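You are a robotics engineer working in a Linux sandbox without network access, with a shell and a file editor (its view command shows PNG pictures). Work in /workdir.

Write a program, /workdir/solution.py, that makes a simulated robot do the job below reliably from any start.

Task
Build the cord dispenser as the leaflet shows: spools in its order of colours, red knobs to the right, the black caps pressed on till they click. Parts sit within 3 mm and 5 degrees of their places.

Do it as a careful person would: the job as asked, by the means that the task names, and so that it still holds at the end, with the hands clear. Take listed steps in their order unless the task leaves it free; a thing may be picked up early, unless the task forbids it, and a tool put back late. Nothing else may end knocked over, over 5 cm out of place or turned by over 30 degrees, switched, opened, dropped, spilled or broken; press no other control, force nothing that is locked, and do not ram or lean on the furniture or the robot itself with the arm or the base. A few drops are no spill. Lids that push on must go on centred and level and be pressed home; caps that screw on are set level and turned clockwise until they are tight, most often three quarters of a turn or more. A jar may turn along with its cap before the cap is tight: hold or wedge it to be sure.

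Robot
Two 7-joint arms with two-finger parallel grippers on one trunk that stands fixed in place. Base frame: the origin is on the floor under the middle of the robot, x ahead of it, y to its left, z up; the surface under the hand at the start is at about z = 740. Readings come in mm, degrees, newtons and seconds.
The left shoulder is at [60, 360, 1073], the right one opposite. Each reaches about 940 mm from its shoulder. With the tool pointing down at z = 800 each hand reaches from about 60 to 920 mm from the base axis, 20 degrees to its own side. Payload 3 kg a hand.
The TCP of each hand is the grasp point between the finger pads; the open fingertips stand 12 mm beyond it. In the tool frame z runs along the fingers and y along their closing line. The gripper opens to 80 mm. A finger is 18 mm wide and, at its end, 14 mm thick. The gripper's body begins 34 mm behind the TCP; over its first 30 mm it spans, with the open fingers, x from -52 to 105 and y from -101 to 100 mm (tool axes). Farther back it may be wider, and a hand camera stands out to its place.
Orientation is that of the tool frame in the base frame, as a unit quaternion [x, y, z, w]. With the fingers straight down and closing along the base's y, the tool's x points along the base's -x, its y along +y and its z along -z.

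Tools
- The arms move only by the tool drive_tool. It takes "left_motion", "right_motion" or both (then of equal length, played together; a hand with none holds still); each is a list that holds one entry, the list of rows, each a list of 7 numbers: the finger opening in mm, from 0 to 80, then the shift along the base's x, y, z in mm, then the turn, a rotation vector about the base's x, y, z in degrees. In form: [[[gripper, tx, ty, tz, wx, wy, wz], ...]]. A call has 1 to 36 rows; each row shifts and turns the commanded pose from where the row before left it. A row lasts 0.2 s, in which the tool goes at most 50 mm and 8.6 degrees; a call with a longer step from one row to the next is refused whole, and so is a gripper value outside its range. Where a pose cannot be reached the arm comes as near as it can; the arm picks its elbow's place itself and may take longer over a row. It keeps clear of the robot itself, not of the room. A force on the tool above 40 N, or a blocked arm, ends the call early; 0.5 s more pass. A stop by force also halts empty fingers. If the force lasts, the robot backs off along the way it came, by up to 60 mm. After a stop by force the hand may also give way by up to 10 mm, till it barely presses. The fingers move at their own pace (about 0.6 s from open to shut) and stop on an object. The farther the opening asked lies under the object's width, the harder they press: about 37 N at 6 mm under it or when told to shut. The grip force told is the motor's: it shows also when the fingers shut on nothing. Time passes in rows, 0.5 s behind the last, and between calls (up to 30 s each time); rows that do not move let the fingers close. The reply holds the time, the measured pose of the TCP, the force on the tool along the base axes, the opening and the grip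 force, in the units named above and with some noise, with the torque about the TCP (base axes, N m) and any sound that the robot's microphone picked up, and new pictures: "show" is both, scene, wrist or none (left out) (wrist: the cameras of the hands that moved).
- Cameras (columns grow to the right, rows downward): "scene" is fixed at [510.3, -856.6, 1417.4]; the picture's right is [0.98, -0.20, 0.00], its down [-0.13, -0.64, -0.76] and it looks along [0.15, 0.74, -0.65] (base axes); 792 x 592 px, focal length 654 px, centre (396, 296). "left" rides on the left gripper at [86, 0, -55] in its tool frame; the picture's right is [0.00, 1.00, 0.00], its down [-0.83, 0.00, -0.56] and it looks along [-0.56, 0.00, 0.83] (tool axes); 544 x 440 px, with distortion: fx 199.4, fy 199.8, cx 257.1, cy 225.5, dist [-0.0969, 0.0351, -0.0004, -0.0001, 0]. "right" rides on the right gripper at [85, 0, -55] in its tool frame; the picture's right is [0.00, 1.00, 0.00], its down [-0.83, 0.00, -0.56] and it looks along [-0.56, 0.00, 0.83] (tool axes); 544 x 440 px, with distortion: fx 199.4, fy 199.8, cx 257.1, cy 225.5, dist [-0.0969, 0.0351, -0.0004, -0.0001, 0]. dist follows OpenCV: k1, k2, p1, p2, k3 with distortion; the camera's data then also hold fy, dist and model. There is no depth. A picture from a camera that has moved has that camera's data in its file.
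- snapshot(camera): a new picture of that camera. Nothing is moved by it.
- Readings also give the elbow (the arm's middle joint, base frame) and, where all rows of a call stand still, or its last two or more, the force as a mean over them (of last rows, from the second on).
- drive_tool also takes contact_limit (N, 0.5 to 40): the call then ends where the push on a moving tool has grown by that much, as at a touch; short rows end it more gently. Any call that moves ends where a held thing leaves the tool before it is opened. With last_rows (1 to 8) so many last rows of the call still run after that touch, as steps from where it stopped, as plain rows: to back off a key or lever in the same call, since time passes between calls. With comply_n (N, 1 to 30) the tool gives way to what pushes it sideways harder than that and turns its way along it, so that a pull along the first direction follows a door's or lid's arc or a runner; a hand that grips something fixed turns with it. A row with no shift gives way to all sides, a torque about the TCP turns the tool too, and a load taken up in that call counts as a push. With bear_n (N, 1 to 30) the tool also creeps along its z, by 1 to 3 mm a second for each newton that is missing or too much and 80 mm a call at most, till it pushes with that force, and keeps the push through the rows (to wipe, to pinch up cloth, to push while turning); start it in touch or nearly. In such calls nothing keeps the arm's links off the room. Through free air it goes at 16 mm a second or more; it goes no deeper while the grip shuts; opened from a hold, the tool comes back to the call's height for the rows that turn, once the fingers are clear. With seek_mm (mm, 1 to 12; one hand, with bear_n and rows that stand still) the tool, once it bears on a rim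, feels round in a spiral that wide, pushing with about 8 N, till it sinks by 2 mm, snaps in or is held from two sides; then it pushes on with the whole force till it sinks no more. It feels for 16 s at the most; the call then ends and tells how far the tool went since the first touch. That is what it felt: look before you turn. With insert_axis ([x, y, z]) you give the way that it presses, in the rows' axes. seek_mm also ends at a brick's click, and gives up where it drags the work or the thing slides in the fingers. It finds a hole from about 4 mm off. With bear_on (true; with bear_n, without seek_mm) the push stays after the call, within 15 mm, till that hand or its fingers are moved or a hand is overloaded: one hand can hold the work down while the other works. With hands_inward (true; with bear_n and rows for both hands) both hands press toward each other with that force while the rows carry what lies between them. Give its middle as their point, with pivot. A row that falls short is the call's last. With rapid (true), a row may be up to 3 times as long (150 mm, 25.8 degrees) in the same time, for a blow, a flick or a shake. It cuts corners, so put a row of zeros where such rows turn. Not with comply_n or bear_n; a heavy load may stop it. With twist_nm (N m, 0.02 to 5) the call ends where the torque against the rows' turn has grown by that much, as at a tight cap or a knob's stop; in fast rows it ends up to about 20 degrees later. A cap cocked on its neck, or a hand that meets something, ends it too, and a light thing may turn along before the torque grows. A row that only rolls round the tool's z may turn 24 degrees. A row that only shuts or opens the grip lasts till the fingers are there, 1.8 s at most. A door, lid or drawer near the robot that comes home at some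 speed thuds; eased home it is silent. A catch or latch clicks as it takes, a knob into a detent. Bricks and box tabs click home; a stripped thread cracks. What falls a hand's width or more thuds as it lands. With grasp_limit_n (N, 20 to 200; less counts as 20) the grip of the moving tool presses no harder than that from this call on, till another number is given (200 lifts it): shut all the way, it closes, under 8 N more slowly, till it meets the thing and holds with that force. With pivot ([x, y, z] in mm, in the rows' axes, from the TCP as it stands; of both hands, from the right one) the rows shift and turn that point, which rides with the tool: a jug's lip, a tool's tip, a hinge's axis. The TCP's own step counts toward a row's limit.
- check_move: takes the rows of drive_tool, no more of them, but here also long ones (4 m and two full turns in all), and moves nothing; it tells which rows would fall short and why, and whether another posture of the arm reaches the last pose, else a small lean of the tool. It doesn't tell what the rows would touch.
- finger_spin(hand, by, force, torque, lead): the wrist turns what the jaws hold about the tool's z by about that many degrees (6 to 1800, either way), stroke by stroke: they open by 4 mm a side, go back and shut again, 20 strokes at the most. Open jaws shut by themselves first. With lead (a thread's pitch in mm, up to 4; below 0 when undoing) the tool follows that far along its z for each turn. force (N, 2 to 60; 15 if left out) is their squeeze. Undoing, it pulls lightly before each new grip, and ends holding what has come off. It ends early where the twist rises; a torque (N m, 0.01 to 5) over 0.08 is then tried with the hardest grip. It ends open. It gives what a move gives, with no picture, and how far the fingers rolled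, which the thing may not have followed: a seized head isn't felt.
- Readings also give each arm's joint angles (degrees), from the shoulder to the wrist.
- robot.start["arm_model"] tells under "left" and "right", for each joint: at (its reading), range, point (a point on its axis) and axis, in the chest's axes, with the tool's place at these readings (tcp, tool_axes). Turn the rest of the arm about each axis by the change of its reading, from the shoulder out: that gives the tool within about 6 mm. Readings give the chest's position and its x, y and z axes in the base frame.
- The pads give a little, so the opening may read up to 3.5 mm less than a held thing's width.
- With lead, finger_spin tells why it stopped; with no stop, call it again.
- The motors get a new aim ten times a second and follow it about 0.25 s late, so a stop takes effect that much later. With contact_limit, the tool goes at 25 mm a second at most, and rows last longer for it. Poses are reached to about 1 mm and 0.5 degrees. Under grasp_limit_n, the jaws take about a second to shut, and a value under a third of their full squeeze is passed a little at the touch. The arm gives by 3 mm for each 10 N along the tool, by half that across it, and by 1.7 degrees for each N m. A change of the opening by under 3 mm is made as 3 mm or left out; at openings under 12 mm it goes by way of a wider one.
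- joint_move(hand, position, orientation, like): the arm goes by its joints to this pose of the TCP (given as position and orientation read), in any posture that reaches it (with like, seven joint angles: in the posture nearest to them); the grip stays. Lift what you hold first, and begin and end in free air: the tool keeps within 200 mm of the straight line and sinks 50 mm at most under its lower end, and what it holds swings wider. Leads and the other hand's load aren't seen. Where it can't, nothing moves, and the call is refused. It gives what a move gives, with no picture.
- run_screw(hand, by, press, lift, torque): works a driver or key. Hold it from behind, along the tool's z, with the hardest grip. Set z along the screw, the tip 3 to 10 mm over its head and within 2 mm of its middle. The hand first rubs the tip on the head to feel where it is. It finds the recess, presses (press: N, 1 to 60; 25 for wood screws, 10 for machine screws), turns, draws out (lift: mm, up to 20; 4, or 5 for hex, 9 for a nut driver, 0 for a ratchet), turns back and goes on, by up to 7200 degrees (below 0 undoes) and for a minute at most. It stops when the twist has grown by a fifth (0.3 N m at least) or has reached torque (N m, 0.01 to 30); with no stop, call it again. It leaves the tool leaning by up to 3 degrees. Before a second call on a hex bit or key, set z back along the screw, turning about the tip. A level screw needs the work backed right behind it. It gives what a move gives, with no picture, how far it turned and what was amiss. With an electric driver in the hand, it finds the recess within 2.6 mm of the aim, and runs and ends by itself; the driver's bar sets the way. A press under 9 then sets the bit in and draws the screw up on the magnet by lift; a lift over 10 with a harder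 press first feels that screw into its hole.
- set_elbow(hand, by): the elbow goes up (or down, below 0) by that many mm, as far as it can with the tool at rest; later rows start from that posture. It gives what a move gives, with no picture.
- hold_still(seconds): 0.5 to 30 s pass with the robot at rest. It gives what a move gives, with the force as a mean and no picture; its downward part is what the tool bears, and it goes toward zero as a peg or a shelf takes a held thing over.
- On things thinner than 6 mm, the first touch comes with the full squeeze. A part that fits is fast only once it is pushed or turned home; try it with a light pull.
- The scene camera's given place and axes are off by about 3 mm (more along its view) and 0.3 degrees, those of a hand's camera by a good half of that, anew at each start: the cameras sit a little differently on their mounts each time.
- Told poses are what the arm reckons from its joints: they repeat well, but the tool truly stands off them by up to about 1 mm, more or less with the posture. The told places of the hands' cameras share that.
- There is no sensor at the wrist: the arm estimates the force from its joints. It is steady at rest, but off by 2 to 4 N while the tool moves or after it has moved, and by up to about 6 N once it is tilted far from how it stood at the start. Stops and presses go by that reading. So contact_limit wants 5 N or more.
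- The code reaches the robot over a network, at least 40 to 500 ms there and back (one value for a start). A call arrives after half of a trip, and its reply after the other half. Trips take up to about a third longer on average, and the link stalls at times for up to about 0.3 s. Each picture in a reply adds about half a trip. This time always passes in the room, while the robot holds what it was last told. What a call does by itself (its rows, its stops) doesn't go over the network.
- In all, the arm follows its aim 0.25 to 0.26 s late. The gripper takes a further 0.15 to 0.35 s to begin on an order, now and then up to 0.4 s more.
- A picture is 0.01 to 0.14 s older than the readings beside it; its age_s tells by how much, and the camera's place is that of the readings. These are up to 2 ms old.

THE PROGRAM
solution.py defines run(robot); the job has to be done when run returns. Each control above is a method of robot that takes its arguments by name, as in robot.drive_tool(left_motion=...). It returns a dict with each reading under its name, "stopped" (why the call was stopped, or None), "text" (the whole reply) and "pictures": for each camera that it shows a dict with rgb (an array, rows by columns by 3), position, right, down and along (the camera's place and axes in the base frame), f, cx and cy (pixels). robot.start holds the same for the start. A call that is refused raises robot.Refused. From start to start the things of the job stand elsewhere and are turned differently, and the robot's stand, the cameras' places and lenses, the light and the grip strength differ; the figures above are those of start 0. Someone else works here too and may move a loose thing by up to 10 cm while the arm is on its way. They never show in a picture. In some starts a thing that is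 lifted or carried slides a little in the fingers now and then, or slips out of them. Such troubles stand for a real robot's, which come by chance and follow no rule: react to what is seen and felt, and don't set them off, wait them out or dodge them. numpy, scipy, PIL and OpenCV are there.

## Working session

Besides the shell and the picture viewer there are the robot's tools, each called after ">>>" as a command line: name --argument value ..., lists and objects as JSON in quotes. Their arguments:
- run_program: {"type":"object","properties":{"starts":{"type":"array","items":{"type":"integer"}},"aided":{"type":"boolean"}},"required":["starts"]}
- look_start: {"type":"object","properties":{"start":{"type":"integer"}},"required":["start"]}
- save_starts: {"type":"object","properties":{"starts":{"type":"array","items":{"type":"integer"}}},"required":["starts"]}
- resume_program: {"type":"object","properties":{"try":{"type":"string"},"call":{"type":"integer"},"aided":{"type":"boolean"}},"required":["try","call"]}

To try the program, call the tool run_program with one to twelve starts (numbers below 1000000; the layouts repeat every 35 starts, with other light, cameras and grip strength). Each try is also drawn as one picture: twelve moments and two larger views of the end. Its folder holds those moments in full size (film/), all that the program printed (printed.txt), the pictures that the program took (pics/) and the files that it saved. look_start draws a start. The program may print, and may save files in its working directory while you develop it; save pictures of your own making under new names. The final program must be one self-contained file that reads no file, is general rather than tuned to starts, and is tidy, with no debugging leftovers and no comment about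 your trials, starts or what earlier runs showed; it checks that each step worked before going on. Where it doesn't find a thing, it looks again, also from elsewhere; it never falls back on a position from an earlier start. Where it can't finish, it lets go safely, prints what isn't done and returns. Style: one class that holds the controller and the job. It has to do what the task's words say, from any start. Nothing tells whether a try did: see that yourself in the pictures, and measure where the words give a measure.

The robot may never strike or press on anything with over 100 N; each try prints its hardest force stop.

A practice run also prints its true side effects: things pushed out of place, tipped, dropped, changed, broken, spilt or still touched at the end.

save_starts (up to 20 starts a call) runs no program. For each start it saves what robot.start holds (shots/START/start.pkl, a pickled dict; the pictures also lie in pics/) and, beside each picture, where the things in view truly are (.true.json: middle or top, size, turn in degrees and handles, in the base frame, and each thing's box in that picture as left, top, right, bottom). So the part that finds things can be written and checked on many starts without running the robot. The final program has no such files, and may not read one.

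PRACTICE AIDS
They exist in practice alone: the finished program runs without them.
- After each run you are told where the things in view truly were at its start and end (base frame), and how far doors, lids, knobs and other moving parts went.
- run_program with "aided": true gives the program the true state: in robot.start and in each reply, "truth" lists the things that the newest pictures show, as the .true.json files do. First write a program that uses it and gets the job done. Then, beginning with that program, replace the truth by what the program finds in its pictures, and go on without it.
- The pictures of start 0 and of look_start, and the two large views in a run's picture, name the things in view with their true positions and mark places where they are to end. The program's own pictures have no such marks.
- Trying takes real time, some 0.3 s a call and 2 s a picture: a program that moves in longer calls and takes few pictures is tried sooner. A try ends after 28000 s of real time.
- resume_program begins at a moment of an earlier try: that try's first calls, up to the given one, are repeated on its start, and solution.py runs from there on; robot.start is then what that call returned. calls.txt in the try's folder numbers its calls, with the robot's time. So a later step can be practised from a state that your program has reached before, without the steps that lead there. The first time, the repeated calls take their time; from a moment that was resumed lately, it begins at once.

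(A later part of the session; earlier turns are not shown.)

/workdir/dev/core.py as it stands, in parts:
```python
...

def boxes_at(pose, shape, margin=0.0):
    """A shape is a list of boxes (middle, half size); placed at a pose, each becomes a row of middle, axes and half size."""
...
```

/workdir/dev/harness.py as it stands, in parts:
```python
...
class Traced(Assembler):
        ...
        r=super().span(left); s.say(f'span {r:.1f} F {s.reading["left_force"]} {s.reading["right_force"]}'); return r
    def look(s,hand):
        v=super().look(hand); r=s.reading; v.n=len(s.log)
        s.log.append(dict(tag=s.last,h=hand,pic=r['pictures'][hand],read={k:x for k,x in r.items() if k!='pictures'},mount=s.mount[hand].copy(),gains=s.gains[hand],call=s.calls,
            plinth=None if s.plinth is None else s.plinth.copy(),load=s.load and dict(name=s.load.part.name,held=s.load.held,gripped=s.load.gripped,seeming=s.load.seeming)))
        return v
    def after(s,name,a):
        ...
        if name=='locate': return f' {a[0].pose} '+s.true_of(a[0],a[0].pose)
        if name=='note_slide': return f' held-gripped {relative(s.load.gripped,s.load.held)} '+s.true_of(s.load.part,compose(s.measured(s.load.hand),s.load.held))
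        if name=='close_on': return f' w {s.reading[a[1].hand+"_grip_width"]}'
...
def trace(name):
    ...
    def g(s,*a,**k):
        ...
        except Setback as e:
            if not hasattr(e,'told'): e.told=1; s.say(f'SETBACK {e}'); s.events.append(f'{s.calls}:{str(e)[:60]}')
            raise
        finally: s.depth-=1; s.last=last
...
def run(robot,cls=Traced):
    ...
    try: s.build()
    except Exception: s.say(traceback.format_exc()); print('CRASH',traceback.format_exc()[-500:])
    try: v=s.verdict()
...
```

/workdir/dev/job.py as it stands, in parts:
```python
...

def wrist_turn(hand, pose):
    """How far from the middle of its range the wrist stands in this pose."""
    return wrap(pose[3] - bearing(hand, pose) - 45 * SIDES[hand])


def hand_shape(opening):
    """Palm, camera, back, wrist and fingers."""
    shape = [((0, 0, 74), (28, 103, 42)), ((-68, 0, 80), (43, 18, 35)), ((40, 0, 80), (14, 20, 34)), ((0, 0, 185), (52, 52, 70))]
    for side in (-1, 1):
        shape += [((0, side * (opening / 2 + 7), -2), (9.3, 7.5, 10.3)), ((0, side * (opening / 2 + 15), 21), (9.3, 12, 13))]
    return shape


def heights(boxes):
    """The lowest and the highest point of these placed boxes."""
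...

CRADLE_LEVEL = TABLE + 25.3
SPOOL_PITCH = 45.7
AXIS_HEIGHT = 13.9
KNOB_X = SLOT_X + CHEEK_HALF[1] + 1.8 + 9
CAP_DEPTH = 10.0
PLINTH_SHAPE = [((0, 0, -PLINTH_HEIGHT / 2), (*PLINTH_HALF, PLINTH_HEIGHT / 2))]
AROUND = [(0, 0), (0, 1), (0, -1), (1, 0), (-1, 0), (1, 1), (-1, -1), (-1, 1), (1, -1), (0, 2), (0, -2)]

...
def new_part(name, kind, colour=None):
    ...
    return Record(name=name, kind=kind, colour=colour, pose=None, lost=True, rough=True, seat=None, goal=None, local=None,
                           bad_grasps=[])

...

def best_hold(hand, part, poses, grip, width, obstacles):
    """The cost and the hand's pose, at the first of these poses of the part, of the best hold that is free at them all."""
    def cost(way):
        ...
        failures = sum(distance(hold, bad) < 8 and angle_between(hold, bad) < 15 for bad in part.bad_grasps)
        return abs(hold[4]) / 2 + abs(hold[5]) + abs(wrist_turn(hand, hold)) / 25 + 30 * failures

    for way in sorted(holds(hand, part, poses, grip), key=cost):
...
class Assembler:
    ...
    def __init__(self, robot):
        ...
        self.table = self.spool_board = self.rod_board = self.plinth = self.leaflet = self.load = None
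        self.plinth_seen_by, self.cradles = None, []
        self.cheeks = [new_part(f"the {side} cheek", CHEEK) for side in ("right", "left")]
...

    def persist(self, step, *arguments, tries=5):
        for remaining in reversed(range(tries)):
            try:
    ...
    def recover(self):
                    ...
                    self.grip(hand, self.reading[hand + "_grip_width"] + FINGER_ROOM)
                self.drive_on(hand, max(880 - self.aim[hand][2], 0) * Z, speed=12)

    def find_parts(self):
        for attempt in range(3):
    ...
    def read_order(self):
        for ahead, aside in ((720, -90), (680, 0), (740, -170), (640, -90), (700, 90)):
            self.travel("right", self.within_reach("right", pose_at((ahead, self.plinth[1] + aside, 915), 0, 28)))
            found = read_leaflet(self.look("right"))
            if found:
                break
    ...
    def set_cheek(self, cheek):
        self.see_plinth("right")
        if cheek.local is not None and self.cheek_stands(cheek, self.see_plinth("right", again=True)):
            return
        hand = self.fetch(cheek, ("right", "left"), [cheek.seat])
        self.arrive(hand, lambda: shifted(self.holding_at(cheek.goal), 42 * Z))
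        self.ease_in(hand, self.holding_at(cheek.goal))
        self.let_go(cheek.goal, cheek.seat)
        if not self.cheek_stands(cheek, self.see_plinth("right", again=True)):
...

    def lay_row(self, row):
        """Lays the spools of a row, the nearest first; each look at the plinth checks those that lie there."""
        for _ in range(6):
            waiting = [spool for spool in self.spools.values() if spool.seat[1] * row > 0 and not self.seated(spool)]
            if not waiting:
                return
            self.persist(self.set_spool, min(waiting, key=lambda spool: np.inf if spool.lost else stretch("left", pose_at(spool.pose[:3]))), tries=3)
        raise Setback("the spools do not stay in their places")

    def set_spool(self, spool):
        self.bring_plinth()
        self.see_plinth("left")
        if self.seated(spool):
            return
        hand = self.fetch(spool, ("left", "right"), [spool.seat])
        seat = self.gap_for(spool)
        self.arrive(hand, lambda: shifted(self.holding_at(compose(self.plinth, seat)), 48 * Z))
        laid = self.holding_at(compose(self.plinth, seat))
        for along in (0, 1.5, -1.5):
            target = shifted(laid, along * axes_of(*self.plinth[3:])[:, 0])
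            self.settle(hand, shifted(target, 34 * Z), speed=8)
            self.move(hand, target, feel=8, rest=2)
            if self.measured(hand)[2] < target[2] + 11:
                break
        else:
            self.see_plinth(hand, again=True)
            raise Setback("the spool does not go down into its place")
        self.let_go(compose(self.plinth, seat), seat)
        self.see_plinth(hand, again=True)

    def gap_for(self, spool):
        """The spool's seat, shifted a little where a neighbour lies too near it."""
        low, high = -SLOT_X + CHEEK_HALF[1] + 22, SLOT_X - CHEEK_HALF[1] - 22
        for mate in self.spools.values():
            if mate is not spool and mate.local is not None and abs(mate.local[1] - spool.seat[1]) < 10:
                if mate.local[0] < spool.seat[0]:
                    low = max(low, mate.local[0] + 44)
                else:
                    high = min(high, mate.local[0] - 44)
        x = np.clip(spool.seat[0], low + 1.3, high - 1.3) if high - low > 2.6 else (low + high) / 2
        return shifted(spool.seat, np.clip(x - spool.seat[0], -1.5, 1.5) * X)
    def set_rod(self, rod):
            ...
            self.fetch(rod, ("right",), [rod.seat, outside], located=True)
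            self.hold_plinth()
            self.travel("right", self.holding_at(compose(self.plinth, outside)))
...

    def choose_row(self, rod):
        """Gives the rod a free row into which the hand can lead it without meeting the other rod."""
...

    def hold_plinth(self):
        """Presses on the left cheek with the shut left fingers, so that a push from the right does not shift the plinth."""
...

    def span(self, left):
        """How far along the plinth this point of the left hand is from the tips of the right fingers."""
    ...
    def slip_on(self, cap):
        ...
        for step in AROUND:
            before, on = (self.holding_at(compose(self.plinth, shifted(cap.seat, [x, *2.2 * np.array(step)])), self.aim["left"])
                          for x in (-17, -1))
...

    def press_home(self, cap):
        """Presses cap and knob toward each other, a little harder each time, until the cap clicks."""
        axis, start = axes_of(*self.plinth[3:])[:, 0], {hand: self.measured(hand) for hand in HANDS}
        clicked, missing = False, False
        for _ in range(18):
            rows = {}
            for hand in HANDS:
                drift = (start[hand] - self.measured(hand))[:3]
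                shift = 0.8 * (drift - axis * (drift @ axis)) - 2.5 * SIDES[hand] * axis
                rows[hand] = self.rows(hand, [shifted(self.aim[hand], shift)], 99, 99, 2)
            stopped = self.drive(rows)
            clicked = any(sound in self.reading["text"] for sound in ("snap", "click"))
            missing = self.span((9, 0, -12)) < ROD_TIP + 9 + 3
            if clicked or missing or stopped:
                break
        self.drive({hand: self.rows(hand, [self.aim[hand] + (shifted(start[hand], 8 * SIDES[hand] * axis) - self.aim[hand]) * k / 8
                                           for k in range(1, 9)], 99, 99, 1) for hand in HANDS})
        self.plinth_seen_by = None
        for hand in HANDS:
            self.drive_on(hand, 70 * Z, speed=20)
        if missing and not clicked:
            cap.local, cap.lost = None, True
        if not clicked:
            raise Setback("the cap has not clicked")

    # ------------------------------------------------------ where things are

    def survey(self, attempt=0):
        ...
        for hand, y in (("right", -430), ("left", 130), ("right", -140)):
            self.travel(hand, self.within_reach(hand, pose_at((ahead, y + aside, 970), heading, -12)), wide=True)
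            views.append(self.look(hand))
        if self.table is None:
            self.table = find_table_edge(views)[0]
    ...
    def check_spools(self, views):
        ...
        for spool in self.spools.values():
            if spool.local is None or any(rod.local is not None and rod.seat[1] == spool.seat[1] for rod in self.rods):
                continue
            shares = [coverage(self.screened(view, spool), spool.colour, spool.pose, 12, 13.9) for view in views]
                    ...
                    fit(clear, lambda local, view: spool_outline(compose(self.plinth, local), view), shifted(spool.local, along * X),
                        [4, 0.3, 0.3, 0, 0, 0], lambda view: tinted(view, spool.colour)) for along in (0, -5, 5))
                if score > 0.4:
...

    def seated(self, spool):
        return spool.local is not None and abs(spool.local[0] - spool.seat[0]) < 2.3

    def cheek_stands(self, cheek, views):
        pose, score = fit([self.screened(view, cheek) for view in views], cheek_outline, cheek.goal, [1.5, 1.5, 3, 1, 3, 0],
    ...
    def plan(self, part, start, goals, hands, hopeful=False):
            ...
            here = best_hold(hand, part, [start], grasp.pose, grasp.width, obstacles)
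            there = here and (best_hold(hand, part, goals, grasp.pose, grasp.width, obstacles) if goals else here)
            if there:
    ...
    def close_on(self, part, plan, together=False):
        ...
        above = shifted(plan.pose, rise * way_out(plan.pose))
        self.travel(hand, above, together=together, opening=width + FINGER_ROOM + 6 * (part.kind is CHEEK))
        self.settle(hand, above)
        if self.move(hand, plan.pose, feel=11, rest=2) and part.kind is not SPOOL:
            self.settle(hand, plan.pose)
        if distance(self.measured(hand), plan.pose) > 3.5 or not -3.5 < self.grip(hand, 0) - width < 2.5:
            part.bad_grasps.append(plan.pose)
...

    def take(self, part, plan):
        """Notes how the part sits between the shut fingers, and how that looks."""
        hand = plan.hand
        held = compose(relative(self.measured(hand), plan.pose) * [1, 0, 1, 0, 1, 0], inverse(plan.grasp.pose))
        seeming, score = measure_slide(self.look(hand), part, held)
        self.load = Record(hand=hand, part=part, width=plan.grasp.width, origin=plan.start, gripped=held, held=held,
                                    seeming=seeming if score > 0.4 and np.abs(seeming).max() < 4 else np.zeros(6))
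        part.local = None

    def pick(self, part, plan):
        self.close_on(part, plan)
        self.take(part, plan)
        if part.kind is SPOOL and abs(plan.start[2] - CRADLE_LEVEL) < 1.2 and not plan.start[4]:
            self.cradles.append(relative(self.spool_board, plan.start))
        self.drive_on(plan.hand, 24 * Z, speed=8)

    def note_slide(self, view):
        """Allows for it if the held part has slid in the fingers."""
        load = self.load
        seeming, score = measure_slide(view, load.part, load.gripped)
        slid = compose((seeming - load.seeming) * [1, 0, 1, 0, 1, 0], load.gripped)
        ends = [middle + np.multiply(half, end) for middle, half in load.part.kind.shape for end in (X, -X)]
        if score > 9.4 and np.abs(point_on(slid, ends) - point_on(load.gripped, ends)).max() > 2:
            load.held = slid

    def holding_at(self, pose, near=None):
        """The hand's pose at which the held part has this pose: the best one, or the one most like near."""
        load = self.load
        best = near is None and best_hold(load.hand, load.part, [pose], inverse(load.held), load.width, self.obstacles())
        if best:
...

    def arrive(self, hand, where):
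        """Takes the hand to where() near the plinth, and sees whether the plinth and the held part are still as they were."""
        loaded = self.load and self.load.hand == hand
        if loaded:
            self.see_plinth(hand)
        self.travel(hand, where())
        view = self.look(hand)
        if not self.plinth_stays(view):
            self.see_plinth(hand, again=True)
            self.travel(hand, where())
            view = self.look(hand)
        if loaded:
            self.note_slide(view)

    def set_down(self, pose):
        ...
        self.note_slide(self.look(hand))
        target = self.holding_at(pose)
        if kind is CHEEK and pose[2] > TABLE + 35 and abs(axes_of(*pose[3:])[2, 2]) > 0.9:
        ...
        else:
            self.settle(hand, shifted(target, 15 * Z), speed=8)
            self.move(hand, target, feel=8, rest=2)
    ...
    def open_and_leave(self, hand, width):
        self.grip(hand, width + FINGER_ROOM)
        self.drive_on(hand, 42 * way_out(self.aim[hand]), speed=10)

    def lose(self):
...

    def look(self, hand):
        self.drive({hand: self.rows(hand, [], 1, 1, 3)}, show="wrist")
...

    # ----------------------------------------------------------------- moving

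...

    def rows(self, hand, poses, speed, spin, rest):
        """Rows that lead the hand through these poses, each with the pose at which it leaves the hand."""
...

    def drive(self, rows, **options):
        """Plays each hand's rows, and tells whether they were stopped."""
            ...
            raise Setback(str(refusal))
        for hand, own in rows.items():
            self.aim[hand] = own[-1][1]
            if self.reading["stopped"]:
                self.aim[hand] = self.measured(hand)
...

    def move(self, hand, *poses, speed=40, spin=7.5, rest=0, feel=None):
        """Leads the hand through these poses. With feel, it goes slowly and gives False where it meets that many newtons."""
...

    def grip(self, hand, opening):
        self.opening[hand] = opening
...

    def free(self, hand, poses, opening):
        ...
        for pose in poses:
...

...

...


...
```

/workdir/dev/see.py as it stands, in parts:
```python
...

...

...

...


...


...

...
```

View /workdir/w/o.png

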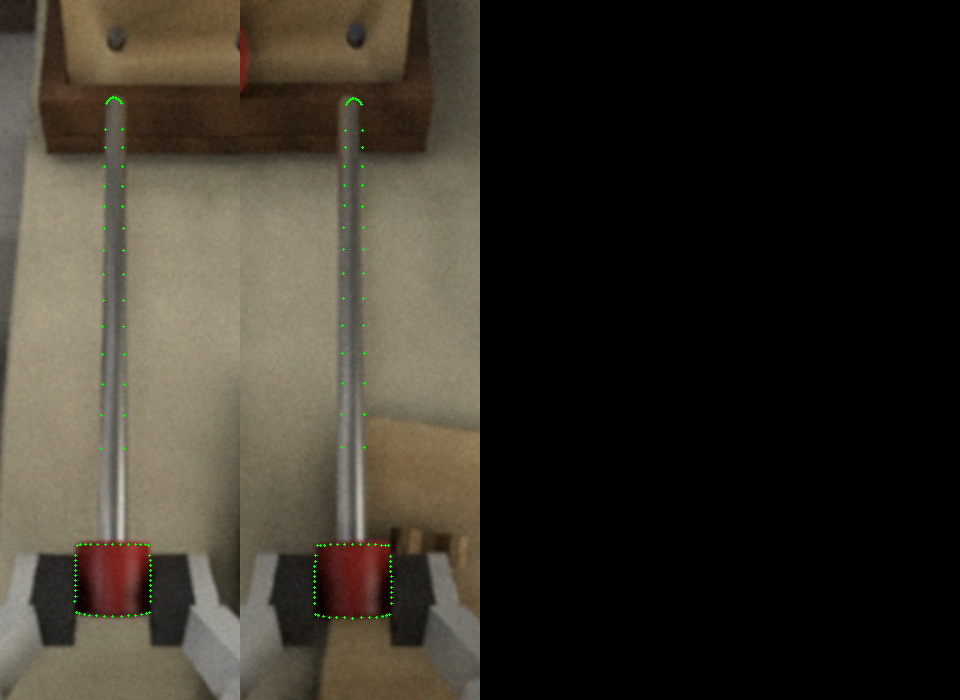

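```bash
cd /workdir; python3 - <<'E'
def between(s,a,b,new):
    i=s.index(a); j=s.index(b,i); return s[:i]+new+s[j:]
def rep(s,a,b):
    assert s.count(a)==1,(s.count(a),a); return s.replace(a,b)
s=open('dev/core.py').read()
s=rep(s,'''def boxes_at(''','''def blend(start, end, count):
    """So many poses from start to end, over which the lean and the twist about the leaning axis change evenly."""
    def split(pose):
        axes = axes_of(*pose[3:])
        lean = unit(np.cross(Z, axes[:, 2])) * np.degrees(np.arccos(min(axes[2, 2], 1)))
        return np.r_[pose[:3], lean, pose_from(pose[:3], turned(-lean) @ axes, pose[3])[3]]

    return np.array([pose_from(step[:3], turned(step[3:6]) @ axes_of(step[6]), step[6])
                     for step in np.linspace(split(start), split(end), count)])


def boxes_at(''')
open('dev/core.py','w').write(s)

s=open('dev/see.py').read()
s=between(s,"def measure_rod(","def measure_cheek(",'''def measure_rod(views, part, guess):
    centre = blob_centre(views, part, guess[:3])
    if centre is None:
        return guess, 0.0
    knob, score = measure_knob(views, pose_at(centre, guess[3]))
    if on_line(part, knob[:3]):
        return measure_knob(views, pose_at(knob[:3], part.goal[3]))
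    heading, clearness = shaft_heading(views, centre)
    knob, score = measure_knob(views, pose_at(centre, heading))
    pose, _ = best_of(fit(views, shaft_outline, knob + [0, 0, 0, 0, pitch, 0], [0, 0, 0, 3, 3, 0], rod_tint, swell=0.3)
                      for pitch in (0, -4, 4))
    if len(views) == 1 or abs(pose[2] - ROD_CRADLE_LEVEL) < 2 and abs(pose[4]) < 2:
        pose[[2, 4]] = ROD_CRADLE_LEVEL, 0
    return pose, score * (clearness > 0.35)


''')
s=rep(s,"def measure_knob(views, guess, play=5.0):","def measure_knob(views, guess):")
s=rep(s,"[5, play, play * (len(views) > 1), 0, 0, 0]","[5, 5, 5 * (len(views) > 1), 0, 0, 0]")
s=rep(s,"PLINTH_TOP = TABLE","SPOOL_CRADLE_LEVEL = TABLE + 25.3\nROD_CRADLE_LEVEL = TABLE + 26.6\nPLINTH_TOP = TABLE")
s=rep(s,'''    numbers, score = max(fits, key=lambda found: found[1] - 0.004 * np.abs(found[0][:2]).sum())
    return held(numbers * [1, 1, 0, 0, 0]), score
''','''    (sunk, tipped, _, aside, askew), score = max(fits, key=lambda found: found[1] - 0.004 * np.abs(found[0][:2]).sum())
    if part.kind is CHEEK:
        return held([sunk * (abs(sunk) > 3.5), tipped * (abs(tipped) > 5), 0, 0, 0]), score
    slid = max(abs(sunk), abs(sunk + ROD_TIP * np.radians(tipped))) > 3
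    return held([sunk * slid, tipped * slid, 0, aside, askew]), score
''')
open('dev/see.py','w').write(s)

s=open('dev/job.py').read()
s=s.replace("CRADLE_LEVEL = TABLE + 25.3\n","").replace("- CRADLE_LEVEL)","- SPOOL_CRADLE_LEVEL)")
s=between(s,"def wrist_turn(","def hand_shape(",'''def wrist_turn(hand, pose):
    """How far from the middle of its range the wrist stands in this pose."""
    axes = axes_of(*pose[3:])
    forearm = (unit((pose[:3] + 207 * axes[:, 2] - SHOULDERS[hand]) * [1, 1, 0]) - 0.55 * Z) @ axes
    return wrap(-np.degrees(np.arctan2(forearm[1], forearm[0])) - 45 * SIDES[hand])


def unwound(hand, start, pose):
    """The pose, its heading counted so that the turn from start keeps the wrist within its range."""
    heading = start[3] + bearing(hand, pose) - bearing(hand, start) + wrist_turn(hand, pose) - wrist_turn(hand, start)
    return np.r_[pose[:3], heading + wrap(pose[3] - heading), pose[4:]]


''')
s=rep(s,'''def best_hold(hand, part, poses, grip, width, obstacles):''','''def best_hold(hand, part, poses, grip, width, obstacles, coming=None):''')
s=rep(s,'''        return abs(hold[4]) / 2 + abs(hold[5]) + abs(wrist_turn(hand, hold)) / 25 + 30 * failures
''','''        turn = 0 if coming is None else abs(unwound(hand, coming, hold)[3] - coming[3])
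        return abs(hold[4]) / 2 + abs(hold[5]) + abs(wrist_turn(hand, hold)) / 25 + turn / 15 + 30 * failures
''')
s=rep(s,"grasp.width, obstacles) if goals else here)","grasp.width, obstacles, here[1]) if goals else here)")
s=rep(s,"load.width, self.obstacles())","load.width, self.obstacles(),\n                                          self.aim[load.hand])")
s=rep(s,"SPOOL_PITCH = 45.7\n","SPOOL_PITCH = 45.7\nSPOOL_LENGTH = 44.6\n")
s=rep(s,"KNOB_X = SLOT_X + CHEEK_HALF[1] + 1.8 + 9\n","CHEEK_FACE = SLOT_X + CHEEK_HALF[1]\nKNOB_X = CHEEK_FACE + 1.8 + 9\n")
s=rep(s,"self.plinth_seen_by, self.cradles = None, []","self.plinth_seen_by, self.cradles, self.clicks = None, [], 0")
s=rep(s,'''    def persist(self, step, *arguments, tries=5):
        for remaining in reversed(range(tries)):''','''    def persist(self, step, *arguments):
        for remaining in reversed(range(TRIES)):''')
s=rep(s,"CAP_DEPTH = 10.0\n","CAP_DEPTH = 10.0\nTRIES = 8\n")
s=rep(s,'''                self.drive_on(hand, max(880 - self.aim[hand][2], 0) * Z, speed=12)
''','''                self.drive_on(hand, max(880 - self.aim[hand][2], 0) * Z, speed=12)
        self.plinth_seen_by = None
''')
s=rep(s,'''        self.see_plinth("right")
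        if cheek.local is not None and self.cheek_stands(cheek, self.see_plinth("right", again=True)):
            return
        hand = self.fetch(cheek, ("right", "left"), [cheek.seat])
        self.arrive(hand, lambda: shifted(self.holding_at(cheek.goal), 42 * Z))
''','''        if cheek.local is not None and self.cheek_stands(cheek, self.see_plinth("right", again=True)):
            return
        self.see_plinth("right")
        hand = self.fetch(cheek, ("right", "left"), [cheek.seat])
        self.arrive(hand, lambda: shifted(self.holding_at(cheek.goal), 45 * Z))
''')
s=between(s,"    def lay_row(","    def choose_row(",'''    def lay_row(self, row):
        """Lays the spools of a row, beginning at a cheek; each look at the plinth checks those that lie there."""
        spools = [spool for spool in self.spools.values() if spool.seat[1] * row > 0]
        for _ in range(8):
            self.see_plinth(self.plinth_seen_by or "left")
            waiting = [spool for spool in spools if spool.local is None or abs(spool.local[0] - spool.seat[0]) > 2.8]
            if not waiting:
                return
            if len(waiting) == len(spools):
                waiting = [spool for spool in waiting if spool.seat[0]]
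            self.set_spool(min(waiting, key=lambda spool: (spool.local is None, spool.lost or stretch("left", pose_at(spool.pose[:3])))))
        raise Setback("the spools do not stay in their places")

    def set_spool(self, spool):
        """Lowers the spool where its row has room, and slides it up to the cheek or the neighbour."""
        def laid(x):
            return self.holding_at(compose(self.plinth, pose_at((x, *spool.seat[1:3]))))

        self.bring_plinth()
        self.see_plinth("left")
        hand = self.fetch(spool, ("left", "right"), [spool.seat])
        self.arrive(hand, lambda: shifted(laid(self.room_for(spool)[0]), 50 * Z))
        entry, place = self.room_for(spool)
        for along in (0, -1.2, 1.2, -2.4, 2.4):
            target = laid(entry + along)
            self.settle(hand, shifted(target, 35 * Z), speed=8)
            self.move(hand, target, feel=8, rest=2)
            sunk = self.measured(hand)[2] - target[2]
            if sunk < 12:
                break
        else:
            self.drive_on(hand, 20 * Z, speed=8)
            mates = [mate for mate in self.row_mates(spool) if not self.has_rod(mate)]
            if mates:
                min(mates, key=lambda mate: abs(mate.local[0] - spool.seat[0]) - abs(mate.seat[0] - spool.seat[0])).local = None
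            raise Setback("the spool does not go down into its place")
        if entry != place:
            self.move(hand, shifted(laid(place), max(sunk, 0) * Z), speed=2, rest=1)
        local = pose_at((place, *spool.seat[1:3]))
        self.let_go(compose(self.plinth, local), local)
        self.see_plinth(hand, again=True)

    def row_mates(self, spool):
        return [mate for mate in self.spools.values() if mate is not spool and mate.local is not None and mate.seat[1] == spool.seat[1]]

    def has_rod(self, spool):
        return any(rod.local is not None and rod.seat[1] == spool.seat[1] for rod in self.rods)

    def room_for(self, spool):
        """Where along its row to lower the spool, and where to leave it."""
        x, wall = spool.seat[0], SLOT_X - CHEEK_HALF[1] + SPOOL_LENGTH / 2
        walls = np.array([-wall, wall, *(mate.local[0] for mate in self.row_mates(spool))])
        low, high = walls[walls < x].max() + SPOOL_LENGTH, walls[walls > x].min() - SPOOL_LENGTH
        if high - low < 10:
            return (low + high) / 2, (low + high) / 2
        side = 1 if x - low < high - x else -1
        place = np.clip((low if side > 0 else high) + 0.3 * side, x - 1, x + 1)
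        return place + 3.5 * side, place

    def set_rod(self, rod):
        self.bring_plinth()
        if rod.seat is None:
            self.choose_row(rod)
        if rod.lost or not self.threaded(rod):
            for row in (1, -1):
                self.lay_row(row)
            self.see_plinth("right")
            self.locate(rod)
        if not self.threaded(rod):
            outside = shifted(rod.seat, (ROD_TIP + 28) * X)
            self.fetch(rod, ("right",), [rod.seat, outside], located=True)
            self.back_plinth(rod)
            view = self.travel("right", self.holding_at(compose(self.plinth, outside)), together=True, show=True)
            if not self.plinth_stays(view):
                raise Setback("the plinth has been moved")
            self.note_slide(view)
            self.settle("right", self.holding_at(compose(self.plinth, outside)))
            self.thread(rod, outside[0])
        self.centre_rod(rod, 3.0)

''')
s=between(s,"    def hold_plinth(","    def span(",'''    def back_plinth(self, rod):
        """Puts the left fingers against the left cheek, above the rod's hole, so that a push does not shift the plinth."""
        self.put_finger("left", (-CHEEK_FACE - 0.3, rod.seat[1], AXIS_HEIGHT + 16))

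    def thread(self, rod, start):
        """Leads the held rod to its seat. Where its tip meets something, it feels round for the hole; the first hole is then its pivot."""
        def rod_at(x, offset, swing=(0, 0)):
            pivot = pose_at((SLOT_X, *rod.seat[1:3] + offset), 180 + swing[0], swing[1])
            return self.holding_at(compose(self.plinth, compose(pivot, pose_at((SLOT_X - x) * X))), self.aim["right"])

        def knob_x():
            return point_in(self.plinth, compose(self.measured("right"), self.load.held)[:3])[0]

        def feel_in(end, trials, slack):
            for number, trial in enumerate(trials):
                if number:
                    x = min(knob_x() + 5, start)
                    self.move("right", rod_at(x, *trials[number - 1]), rod_at(x, *trial), speed=3, rest=1)
                if self.move("right", rod_at(end, *trial), feel=9, rest=2) or knob_x() < end + slack:
                    return trial[0]
            raise Setback("the rod does not go through")

        offset, entered = np.zeros(2), CHEEK_FACE + ROD_TIP - 14
        try:
            if start > entered:
                offset = feel_in(entered, [(2.5 * step,) for step in AROUND], 5)
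            feel_in(KNOB_X, [(offset, 0.9 * step) for step in AROUND], 2.5)
        except Setback:
            if self.load:
                self.move("right", rod_at(knob_x(), offset), rod_at(KNOB_X + ROD_TIP + 15, offset), speed=4)
            raise
        self.let_go(rod.goal, rod.seat)

    def centre_rod(self, rod, leeway=1.2):
        """Sees that the rod is in its holes, and slides it along until its knob stands where it should."""
        for _ in range(4):
            views = self.see_plinth("right", again=True)
            pose, score = measure_rod([self.screened(view, rod) for view in views], rod, rod.pose)
            if score > 0.5 and on_line(rod, pose[:3]):
                rod.pose, rod.lost = pose, False
            else:
                self.locate(rod)
            rod.local = relative(self.plinth, rod.pose) if self.threaded(rod) else None
            if rod.local is None:
                raise Setback("the rod is not in its holes")
            excess = rod.local[0] - KNOB_X
            if abs(excess) < leeway:
                return
            if excess < 14:
                rod.local = shifted(rod.seat, excess * X)
                rod.pose = compose(self.plinth, rod.local)
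            plan = self.plan(rod, rod.pose, [rod.goal], ("right",))
            if not plan:
                raise Setback("the knob cannot be gripped")
            if excess > 6:
                self.back_plinth(rod)
                self.close_on(rod, plan, together=True)
                self.take(rod, plan)
                self.thread(rod, KNOB_X + excess)
            else:
                self.close_on(rod, plan)
                self.settle("right", shifted(self.measured("right"), -excess * axes_of(*self.plinth[3:])[:, 0]), speed=1)
                self.open_and_leave("right", plan.grasp.width)
            leeway += 0.3
        raise Setback("the rod does not stay in its place")

    def set_cap(self, cap, rod):
        cap.seat = pose_at((KNOB_X - ROD_TIP + CAP_DEPTH - 9, *rod.seat[1:3]))
        behind_knob, behind_cap = shifted(rod.seat, 8.5 * X)[:3], shifted(cap.seat, -14 * X)[:3]
        self.see_plinth("left", again=True)
        if cap.local is None:
            self.fetch(cap, ("left",), [shifted(cap.seat, -2 * X), shifted(cap.seat, -20 * X)])
            self.arrive("left", lambda: shifted(self.holding_at(compose(self.plinth, shifted(cap.seat, -40 * X))), 35 * Z))
            self.put_finger("right", behind_knob)
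            self.slip_on(cap)
            self.put_finger("left", behind_cap, look=False)
        else:
            self.put_finger("left", behind_cap)
            self.put_finger("right", behind_knob)
        self.press_home(cap)

    def put_finger(self, hand, place, look=True):
        """Brings the shut fingers from outside to this place of the plinth's frame, leaning so that only their tips meet it."""
        def finger(out, up=0):
            return compose(self.plinth, pose_at(np.add(place, ((12.2 + out) * SIDES[hand], 0, 7 + up)), 0, -17 * SIDES[hand]))

        if look and not self.plinth_stays(self.travel(hand, finger(14, 45), together=True, opening=0, show=True)):
            raise Setback("the plinth has been moved")
        self.travel(hand, finger(10), together=True, opening=0)
        self.move(hand, finger(0), speed=2.5, rest=1)

''')
s=rep(s,'''[x, *2.2 * np.array(step)]''','''[x, *2.2 * step]''')
s=rep(s,"AROUND = [(0, 0), (0, 1), (0, -1), (1, 0), (-1, 0), (1, 1), (-1, -1), (-1, 1), (1, -1), (0, 2), (0, -2)]","AROUND = np.array([(0, 0), (0, 1), (0, -1), (1, 0), (-1, 0), (1, 1), (-1, -1), (-1, 1), (1, -1), (0, 2), (0, -2)])")
s=between(s,"    def press_home(","    # ------------------------------------------------------ where things are",'''    def press_home(self, cap):
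        """Presses cap and knob toward each other, a little harder each time, until the cap clicks."""
        axis, start, clicks = axes_of(*self.plinth[3:])[:, 0], {hand: self.measured(hand) for hand in HANDS}, self.clicks
        missing = False
        for _ in range(18):
            force = max(abs(self.reading[hand + "_force"] @ axis) for hand in HANDS)
            step = 2.5 if force < 29 else cap.last_push
            goals = {}
            for hand in HANDS:
                drift = (start[hand] - self.measured(hand))[:3]
                goals[hand] = shifted(self.aim[hand], 0.8 * (drift - axis * (drift @ axis)) - step * SIDES[hand] * axis)
            stopped = self.move_both(goals, speed=15, rest=2)
            missing = self.span((9, 0, -12)) < ROD_TIP + 9 + 2
            if self.clicks > clicks or missing or stopped:
                break
        self.move_both({hand: shifted(start[hand], 8 * SIDES[hand] * axis) for hand in HANDS}, speed=4, rest=1)
        self.move_both({hand: shifted(self.aim[hand], 70 * Z) for hand in HANDS}, speed=20)
        self.plinth_seen_by = None
        if self.clicks == clicks:
            cap.last_push = min(cap.last_push + 2.5, 13)
            if missing:
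                cap.local, cap.lost = None, True
            raise Setback("the cap has not clicked")

''')
s=rep(s,"bad_grasps=[])","bad_grasps=[], last_push=5.5)")
s=rep(s,'''            self.travel(hand, self.within_reach(hand, pose_at((ahead, y + aside, 970), heading, -12)), wide=True)
            views.append(self.look(hand))
''','''            views.append(self.look_from(hand, pose_at((ahead, y + aside, 970), heading, -12)))
''')
s=rep(s,'''            self.travel("right", self.within_reach("right", pose_at((ahead, self.plinth[1] + aside, 915), 0, 28)))
            found = read_leaflet(self.look("right"))
''','''            found = read_leaflet(self.look_from("right", pose_at((ahead, self.plinth[1] + aside, 915), 0, 28)))
''')
s=rep(s,'''            if spool.local is None or any(rod.local is not None and rod.seat[1] == spool.seat[1] for rod in self.rods):
''','''            if spool.local is None or self.has_rod(spool):
''')
s=rep(s,"lambda view: tinted(view, spool.colour)) for along","lambda view: tinted(view, spool.colour), swell=0.7) for along")
s=between(s,"    def seated(","    def cheek_stands(","")
s=rep(s,'''        self.travel(hand, above, together=together, opening=width + FINGER_ROOM + 6 * (part.kind is CHEEK))
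        self.settle(hand, above)
''','''        self.travel(hand, above, together=together, opening=width + FINGER_ROOM + 6 * (part.kind is CHEEK), rest=2)
        self.correct(hand, above)
''')
s=rep(s,'''            self.settle(hand, plan.pose)
''','''            self.correct(hand, plan.pose)
''')
s=between(s,"    def take(","    def pick(",'''    def take(self, part, plan):
        """Notes how the part sits between the shut fingers."""
        held = compose(relative(self.measured(plan.hand), plan.pose) * [1, 0, 1, 0, 1, 0], inverse(plan.grasp.pose))
        self.load = Record(hand=plan.hand, part=part, width=plan.grasp.width, origin=plan.start, gripped=held, held=held)
        part.local = None

''')
s=between(s,"    def note_slide(","    def holding_at(",'''    def note_slide(self, view):
        """Allows for it if a held cheek or rod has slid in the fingers; spools and caps are set by feel."""
        if self.load and self.load.part.kind in (CHEEK, ROD):
            held, score = measure_slide(view, self.load.part, self.load.gripped)
            if score > 0.55:
                self.load.held = held

''')
s=between(s,"    def arrive(","        target = self.holding_at(pose)",'''    def arrive(self, hand, where):
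        """Takes the hand to where() near the plinth, and sees whether the plinth and the held part are still as they were."""
        self.see_plinth(hand)
        view = self.travel(hand, where(), show=True)
        if not self.plinth_stays(view):
            self.see_plinth(hand, again=True)
            view = self.travel(hand, where(), show=True)
        self.note_slide(view)

    def set_down(self, pose):
        hand, kind = self.load.hand, self.load.part.kind
        self.note_slide(self.travel(hand, shifted(self.holding_at(pose), 40 * Z), show=kind in (CHEEK, ROD)))
''')
s=rep(s,"self.settle(hand, shifted(target, 15 * Z), speed=8)","self.settle(hand, shifted(target, 18 * Z), speed=8)")
s=rep(s,'''        self.grip(hand, width + FINGER_ROOM)
        self.drive_on(hand, 42 * way_out(self.aim[hand]), speed=10)
''','''        self.opening[hand] = width + FINGER_ROOM
        self.play(hand, self.rows(hand, [], rest=5) + self.rows(hand, [shifted(self.aim[hand], 42 * way_out(self.aim[hand]))], 10))
''')
s=between(s,"    def look(","    # ----------------------------------------------------------------- moving",'''    def view(self, hand):
        return make_view(self.reading["pictures"][hand], self.reading[hand + "_position"], self.reading[hand + "_grip_width"],
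                         self.mount[hand], self.gains[hand])

    def look_from(self, hand, pose):
        """A picture from this pose, or from as near it as the hand can safely go."""
        while stretch(hand, pose) > REACH - 6:
            pose = shifted(pose, 5 * unit(SHOULDERS[hand] - pose[:3]) * [1, 1, 0])
        while pose[2] < 1000 and not self.free(hand, [pose], 80):
            pose = shifted(pose, 8 * Z)
        return self.travel(hand, pose, opening=80, show=True)

    def look_at(self, hand, target, heading, gap, pitch=0.0):
        ahead = axes_of(heading, pitch) @ DOWN @ (CAMERA_PLACE + gap * CAMERA_AXES[:, 2])
        return self.look_from(hand, pose_at(target - ahead, heading, pitch))

''')
s=between(s,"    def rows(","    def drive(",'''    def rows(self, hand, poses, speed=40, spin=7.5, rest=0, start=None):
        """Rows that lead the hand through these poses, each with the pose at which it leaves the hand."""
        rows, last = [], self.aim[hand] if start is None else start
        for pose in poses:
            pose = unwound(hand, last, pose)
            turn = max(abs(pose[3] - last[3]), angle_between(last, pose)) + np.abs(pose[4:] - last[4:]).max() / 2
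            for step in blend(last, pose, int(max(distance(last, pose) / speed, turn / spin)) + 2)[1:]:
                twist = Rotation.from_matrix(axes_of(*step[3:]) @ axes_of(*last[3:]).T).as_rotvec()
                rows.append(([self.opening[hand], *(step - last)[:3], *np.degrees(twist)], step))
                last = step
        return rows + [([self.opening[hand], 0, 0, 0, 0, 0, 0], last)] * rest

''')
s=rep(s,'''        for hand, own in rows.items():
            self.aim[hand] = own[-1][1]
''','''        self.clicks += any(line.startswith("heard") and ("snap" in line or "click" in line) for line in self.reading["text"].splitlines())
        for hand, own in rows.items():
            self.aim[hand] = own[-1][1]
''')
s=between(s,"    def move(","    def grip(",'''    def play(self, hand, rows, feel=None, show=False):
        """With feel, it goes slowly and gives False where it meets that many newtons; with show, it ends with a picture."""
        for first in range(0, len(rows), 36):
            options = {"contact_limit": feel} if feel else {"show": "wrist"} if show and first + 36 >= len(rows) else {}
            if self.drive({hand: rows[first:first + 36]}, **options):
                if feel:
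                    return False
                raise Setback(f"the {hand} hand was stopped: {self.reading['stopped']}")
        return True

    def move(self, hand, *poses, speed=40, spin=7.5, rest=0, feel=None):
        return self.play(hand, self.rows(hand, poses, 4 if feel else speed, spin, rest), feel)

    def move_both(self, goals, speed, rest=0):
        """Moves the hands together, and tells whether they were stopped."""
        rows = {hand: self.rows(hand, [goals[hand]], speed) for hand in HANDS}
        count = max(map(len, rows.values())) + rest
        return self.drive({hand: own + self.rows(hand, [], rest=count - len(own), start=own[-1][1]) for hand, own in rows.items()})

    def drive_on(self, hand, shift, **options):
        return self.move(hand, shifted(self.aim[hand], shift), **options)

    def settle(self, hand, pose, **options):
        self.move(hand, pose, rest=2, **options)
        self.correct(hand, pose)

    def correct(self, hand, pose):
        """Brings the hand from near this pose as close to it as its joints allow."""
        for _ in range(4):
            error = unwound(hand, self.aim[hand], pose) - self.measured(hand)
            if np.abs(error[:3]).max() < 0.5 and np.abs(error[3:]).max() < 0.35 or np.abs(error).max() > 8:
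                break
            self.move(hand, self.aim[hand] + 0.7 * error, speed=8, rest=2)
        if distance(self.measured(hand), pose) > 3 or angle_between(self.measured(hand), pose) > 3:
            raise Setback(f"the {hand} hand does not reach its place")
        self.aim[hand] = (self.measured(hand) + unwound(hand, self.aim[hand], pose)) / 2

''')
s=between(s,"    def free(","def run(",'''    def free(self, hand, poses, opening):
        """Whether the hand, and what it holds, keeps well clear of everything at these poses, even if that sinks in the fingers."""
        obstacles = np.vstack([self.obstacles(), boxes_at(pose_at((0, 0, TABLE)), [((0, 0, 0), (2000, 2000, 32))])])
        for pose in poses:
            boxes = [boxes_at(pose, hand_shape(opening), 8)]
            if self.load and self.load.hand == hand:
                held = compose(pose, self.load.held)
                boxes += [boxes_at(shifted(held, -sunk * Z), self.load.part.kind.shape, 8) for sunk in (0, 18)]
            if overlap(np.vstack(boxes), obstacles):
                return False
        return True

    def travel(self, hand, pose, together=False, opening=None, rest=0, show=False):
        """Goes up as far as needed, across and down to this pose. Unless the hands work together, the other makes way."""
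        start = self.aim[hand]
        pose = unwound(hand, start, pose)
        path = blend(start, pose, int(distance(start, pose) / 14 + abs(pose[3] - start[3]) / 8) + 2)
        gaps = path[:, :2] - self.aim[other(hand)][:2]
        if not together and ((np.linalg.norm(gaps, axis=1) < 270) | (SIDES[hand] * gaps[:, 1] > -150)).any():
            self.park(other(hand))
        loaded = self.load and self.load.hand == hand
        opening = self.opening[hand] if loaded or opening is None else opening
        for level in np.arange(min(start[2], pose[2], 1000), 1008, 8):
            path[:, 2] = np.linspace(max(start[2], level), max(pose[2], level), len(path))
            if self.free(hand, path, max(opening, self.opening[hand])):
                break
        rows = self.rows(hand, [path[0]], 20, rest=1) if path[0, 2] > start[2] + 1 else []
        self.opening[hand] = opening
        descends = path[-1, 2] > pose[2] + 1
        rows += self.rows(hand, [path[-1]], 28 if loaded else 40, 6 if loaded else 7.5, 2 * descends, rows[-1][1] if rows else None)
        rows += self.rows(hand, [pose], 12, rest=2 if show else rest, start=rows[-1][1])
        self.play(hand, rows, show=show)
        return self.view(hand) if show else None

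    def park(self, hand):
        if distance(self.aim[hand], PARKING[hand]) > 5:
            self.travel(hand, PARKING[hand], together=True, opening=80)


''')
s=rep(s,'''        self.drive_on(plan.hand, 24 * Z, speed=8)''','''        self.drive_on(plan.hand, 24 * Z, speed=10)''')
open('dev/job.py','w').write(s)

s=open('dev/harness.py').read()
s=s.replace("def look(s,hand):\n        v=super().look(hand);","def view(s,hand):\n        v=super().view(hand);").replace(",seeming=s.load.seeming","").replace("hold_plinth","back_plinth")
s=s.replace("        if name=='note_slide': return","        if name in('note_slide','arrive') and s.load: return")
s=s.replace("s.events.append(f'{s.calls}:{str(e)[:60]}')\n","s.events.append(f'{s.calls}:{str(e)[:45]}')\n            if len(s.events)>6: raise RuntimeError('too many setbacks')\n")
s=s.replace("print('CRASH',traceback.format_exc()[-500:])","print('CRASH',traceback.format_exc()[-200:])")
open('dev/harness.py','w').write(s)
E
grep -n "self.look(\|within_reach\|wide=\|turn_to\|seated(\|gap_for\|hold_plinth" dev/job.py; python3 -m pyflakes dev/job.py 2>/dev/null | grep -v "may be undefined" ; python3 -c "import solution"
```

```text
(no output)
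```

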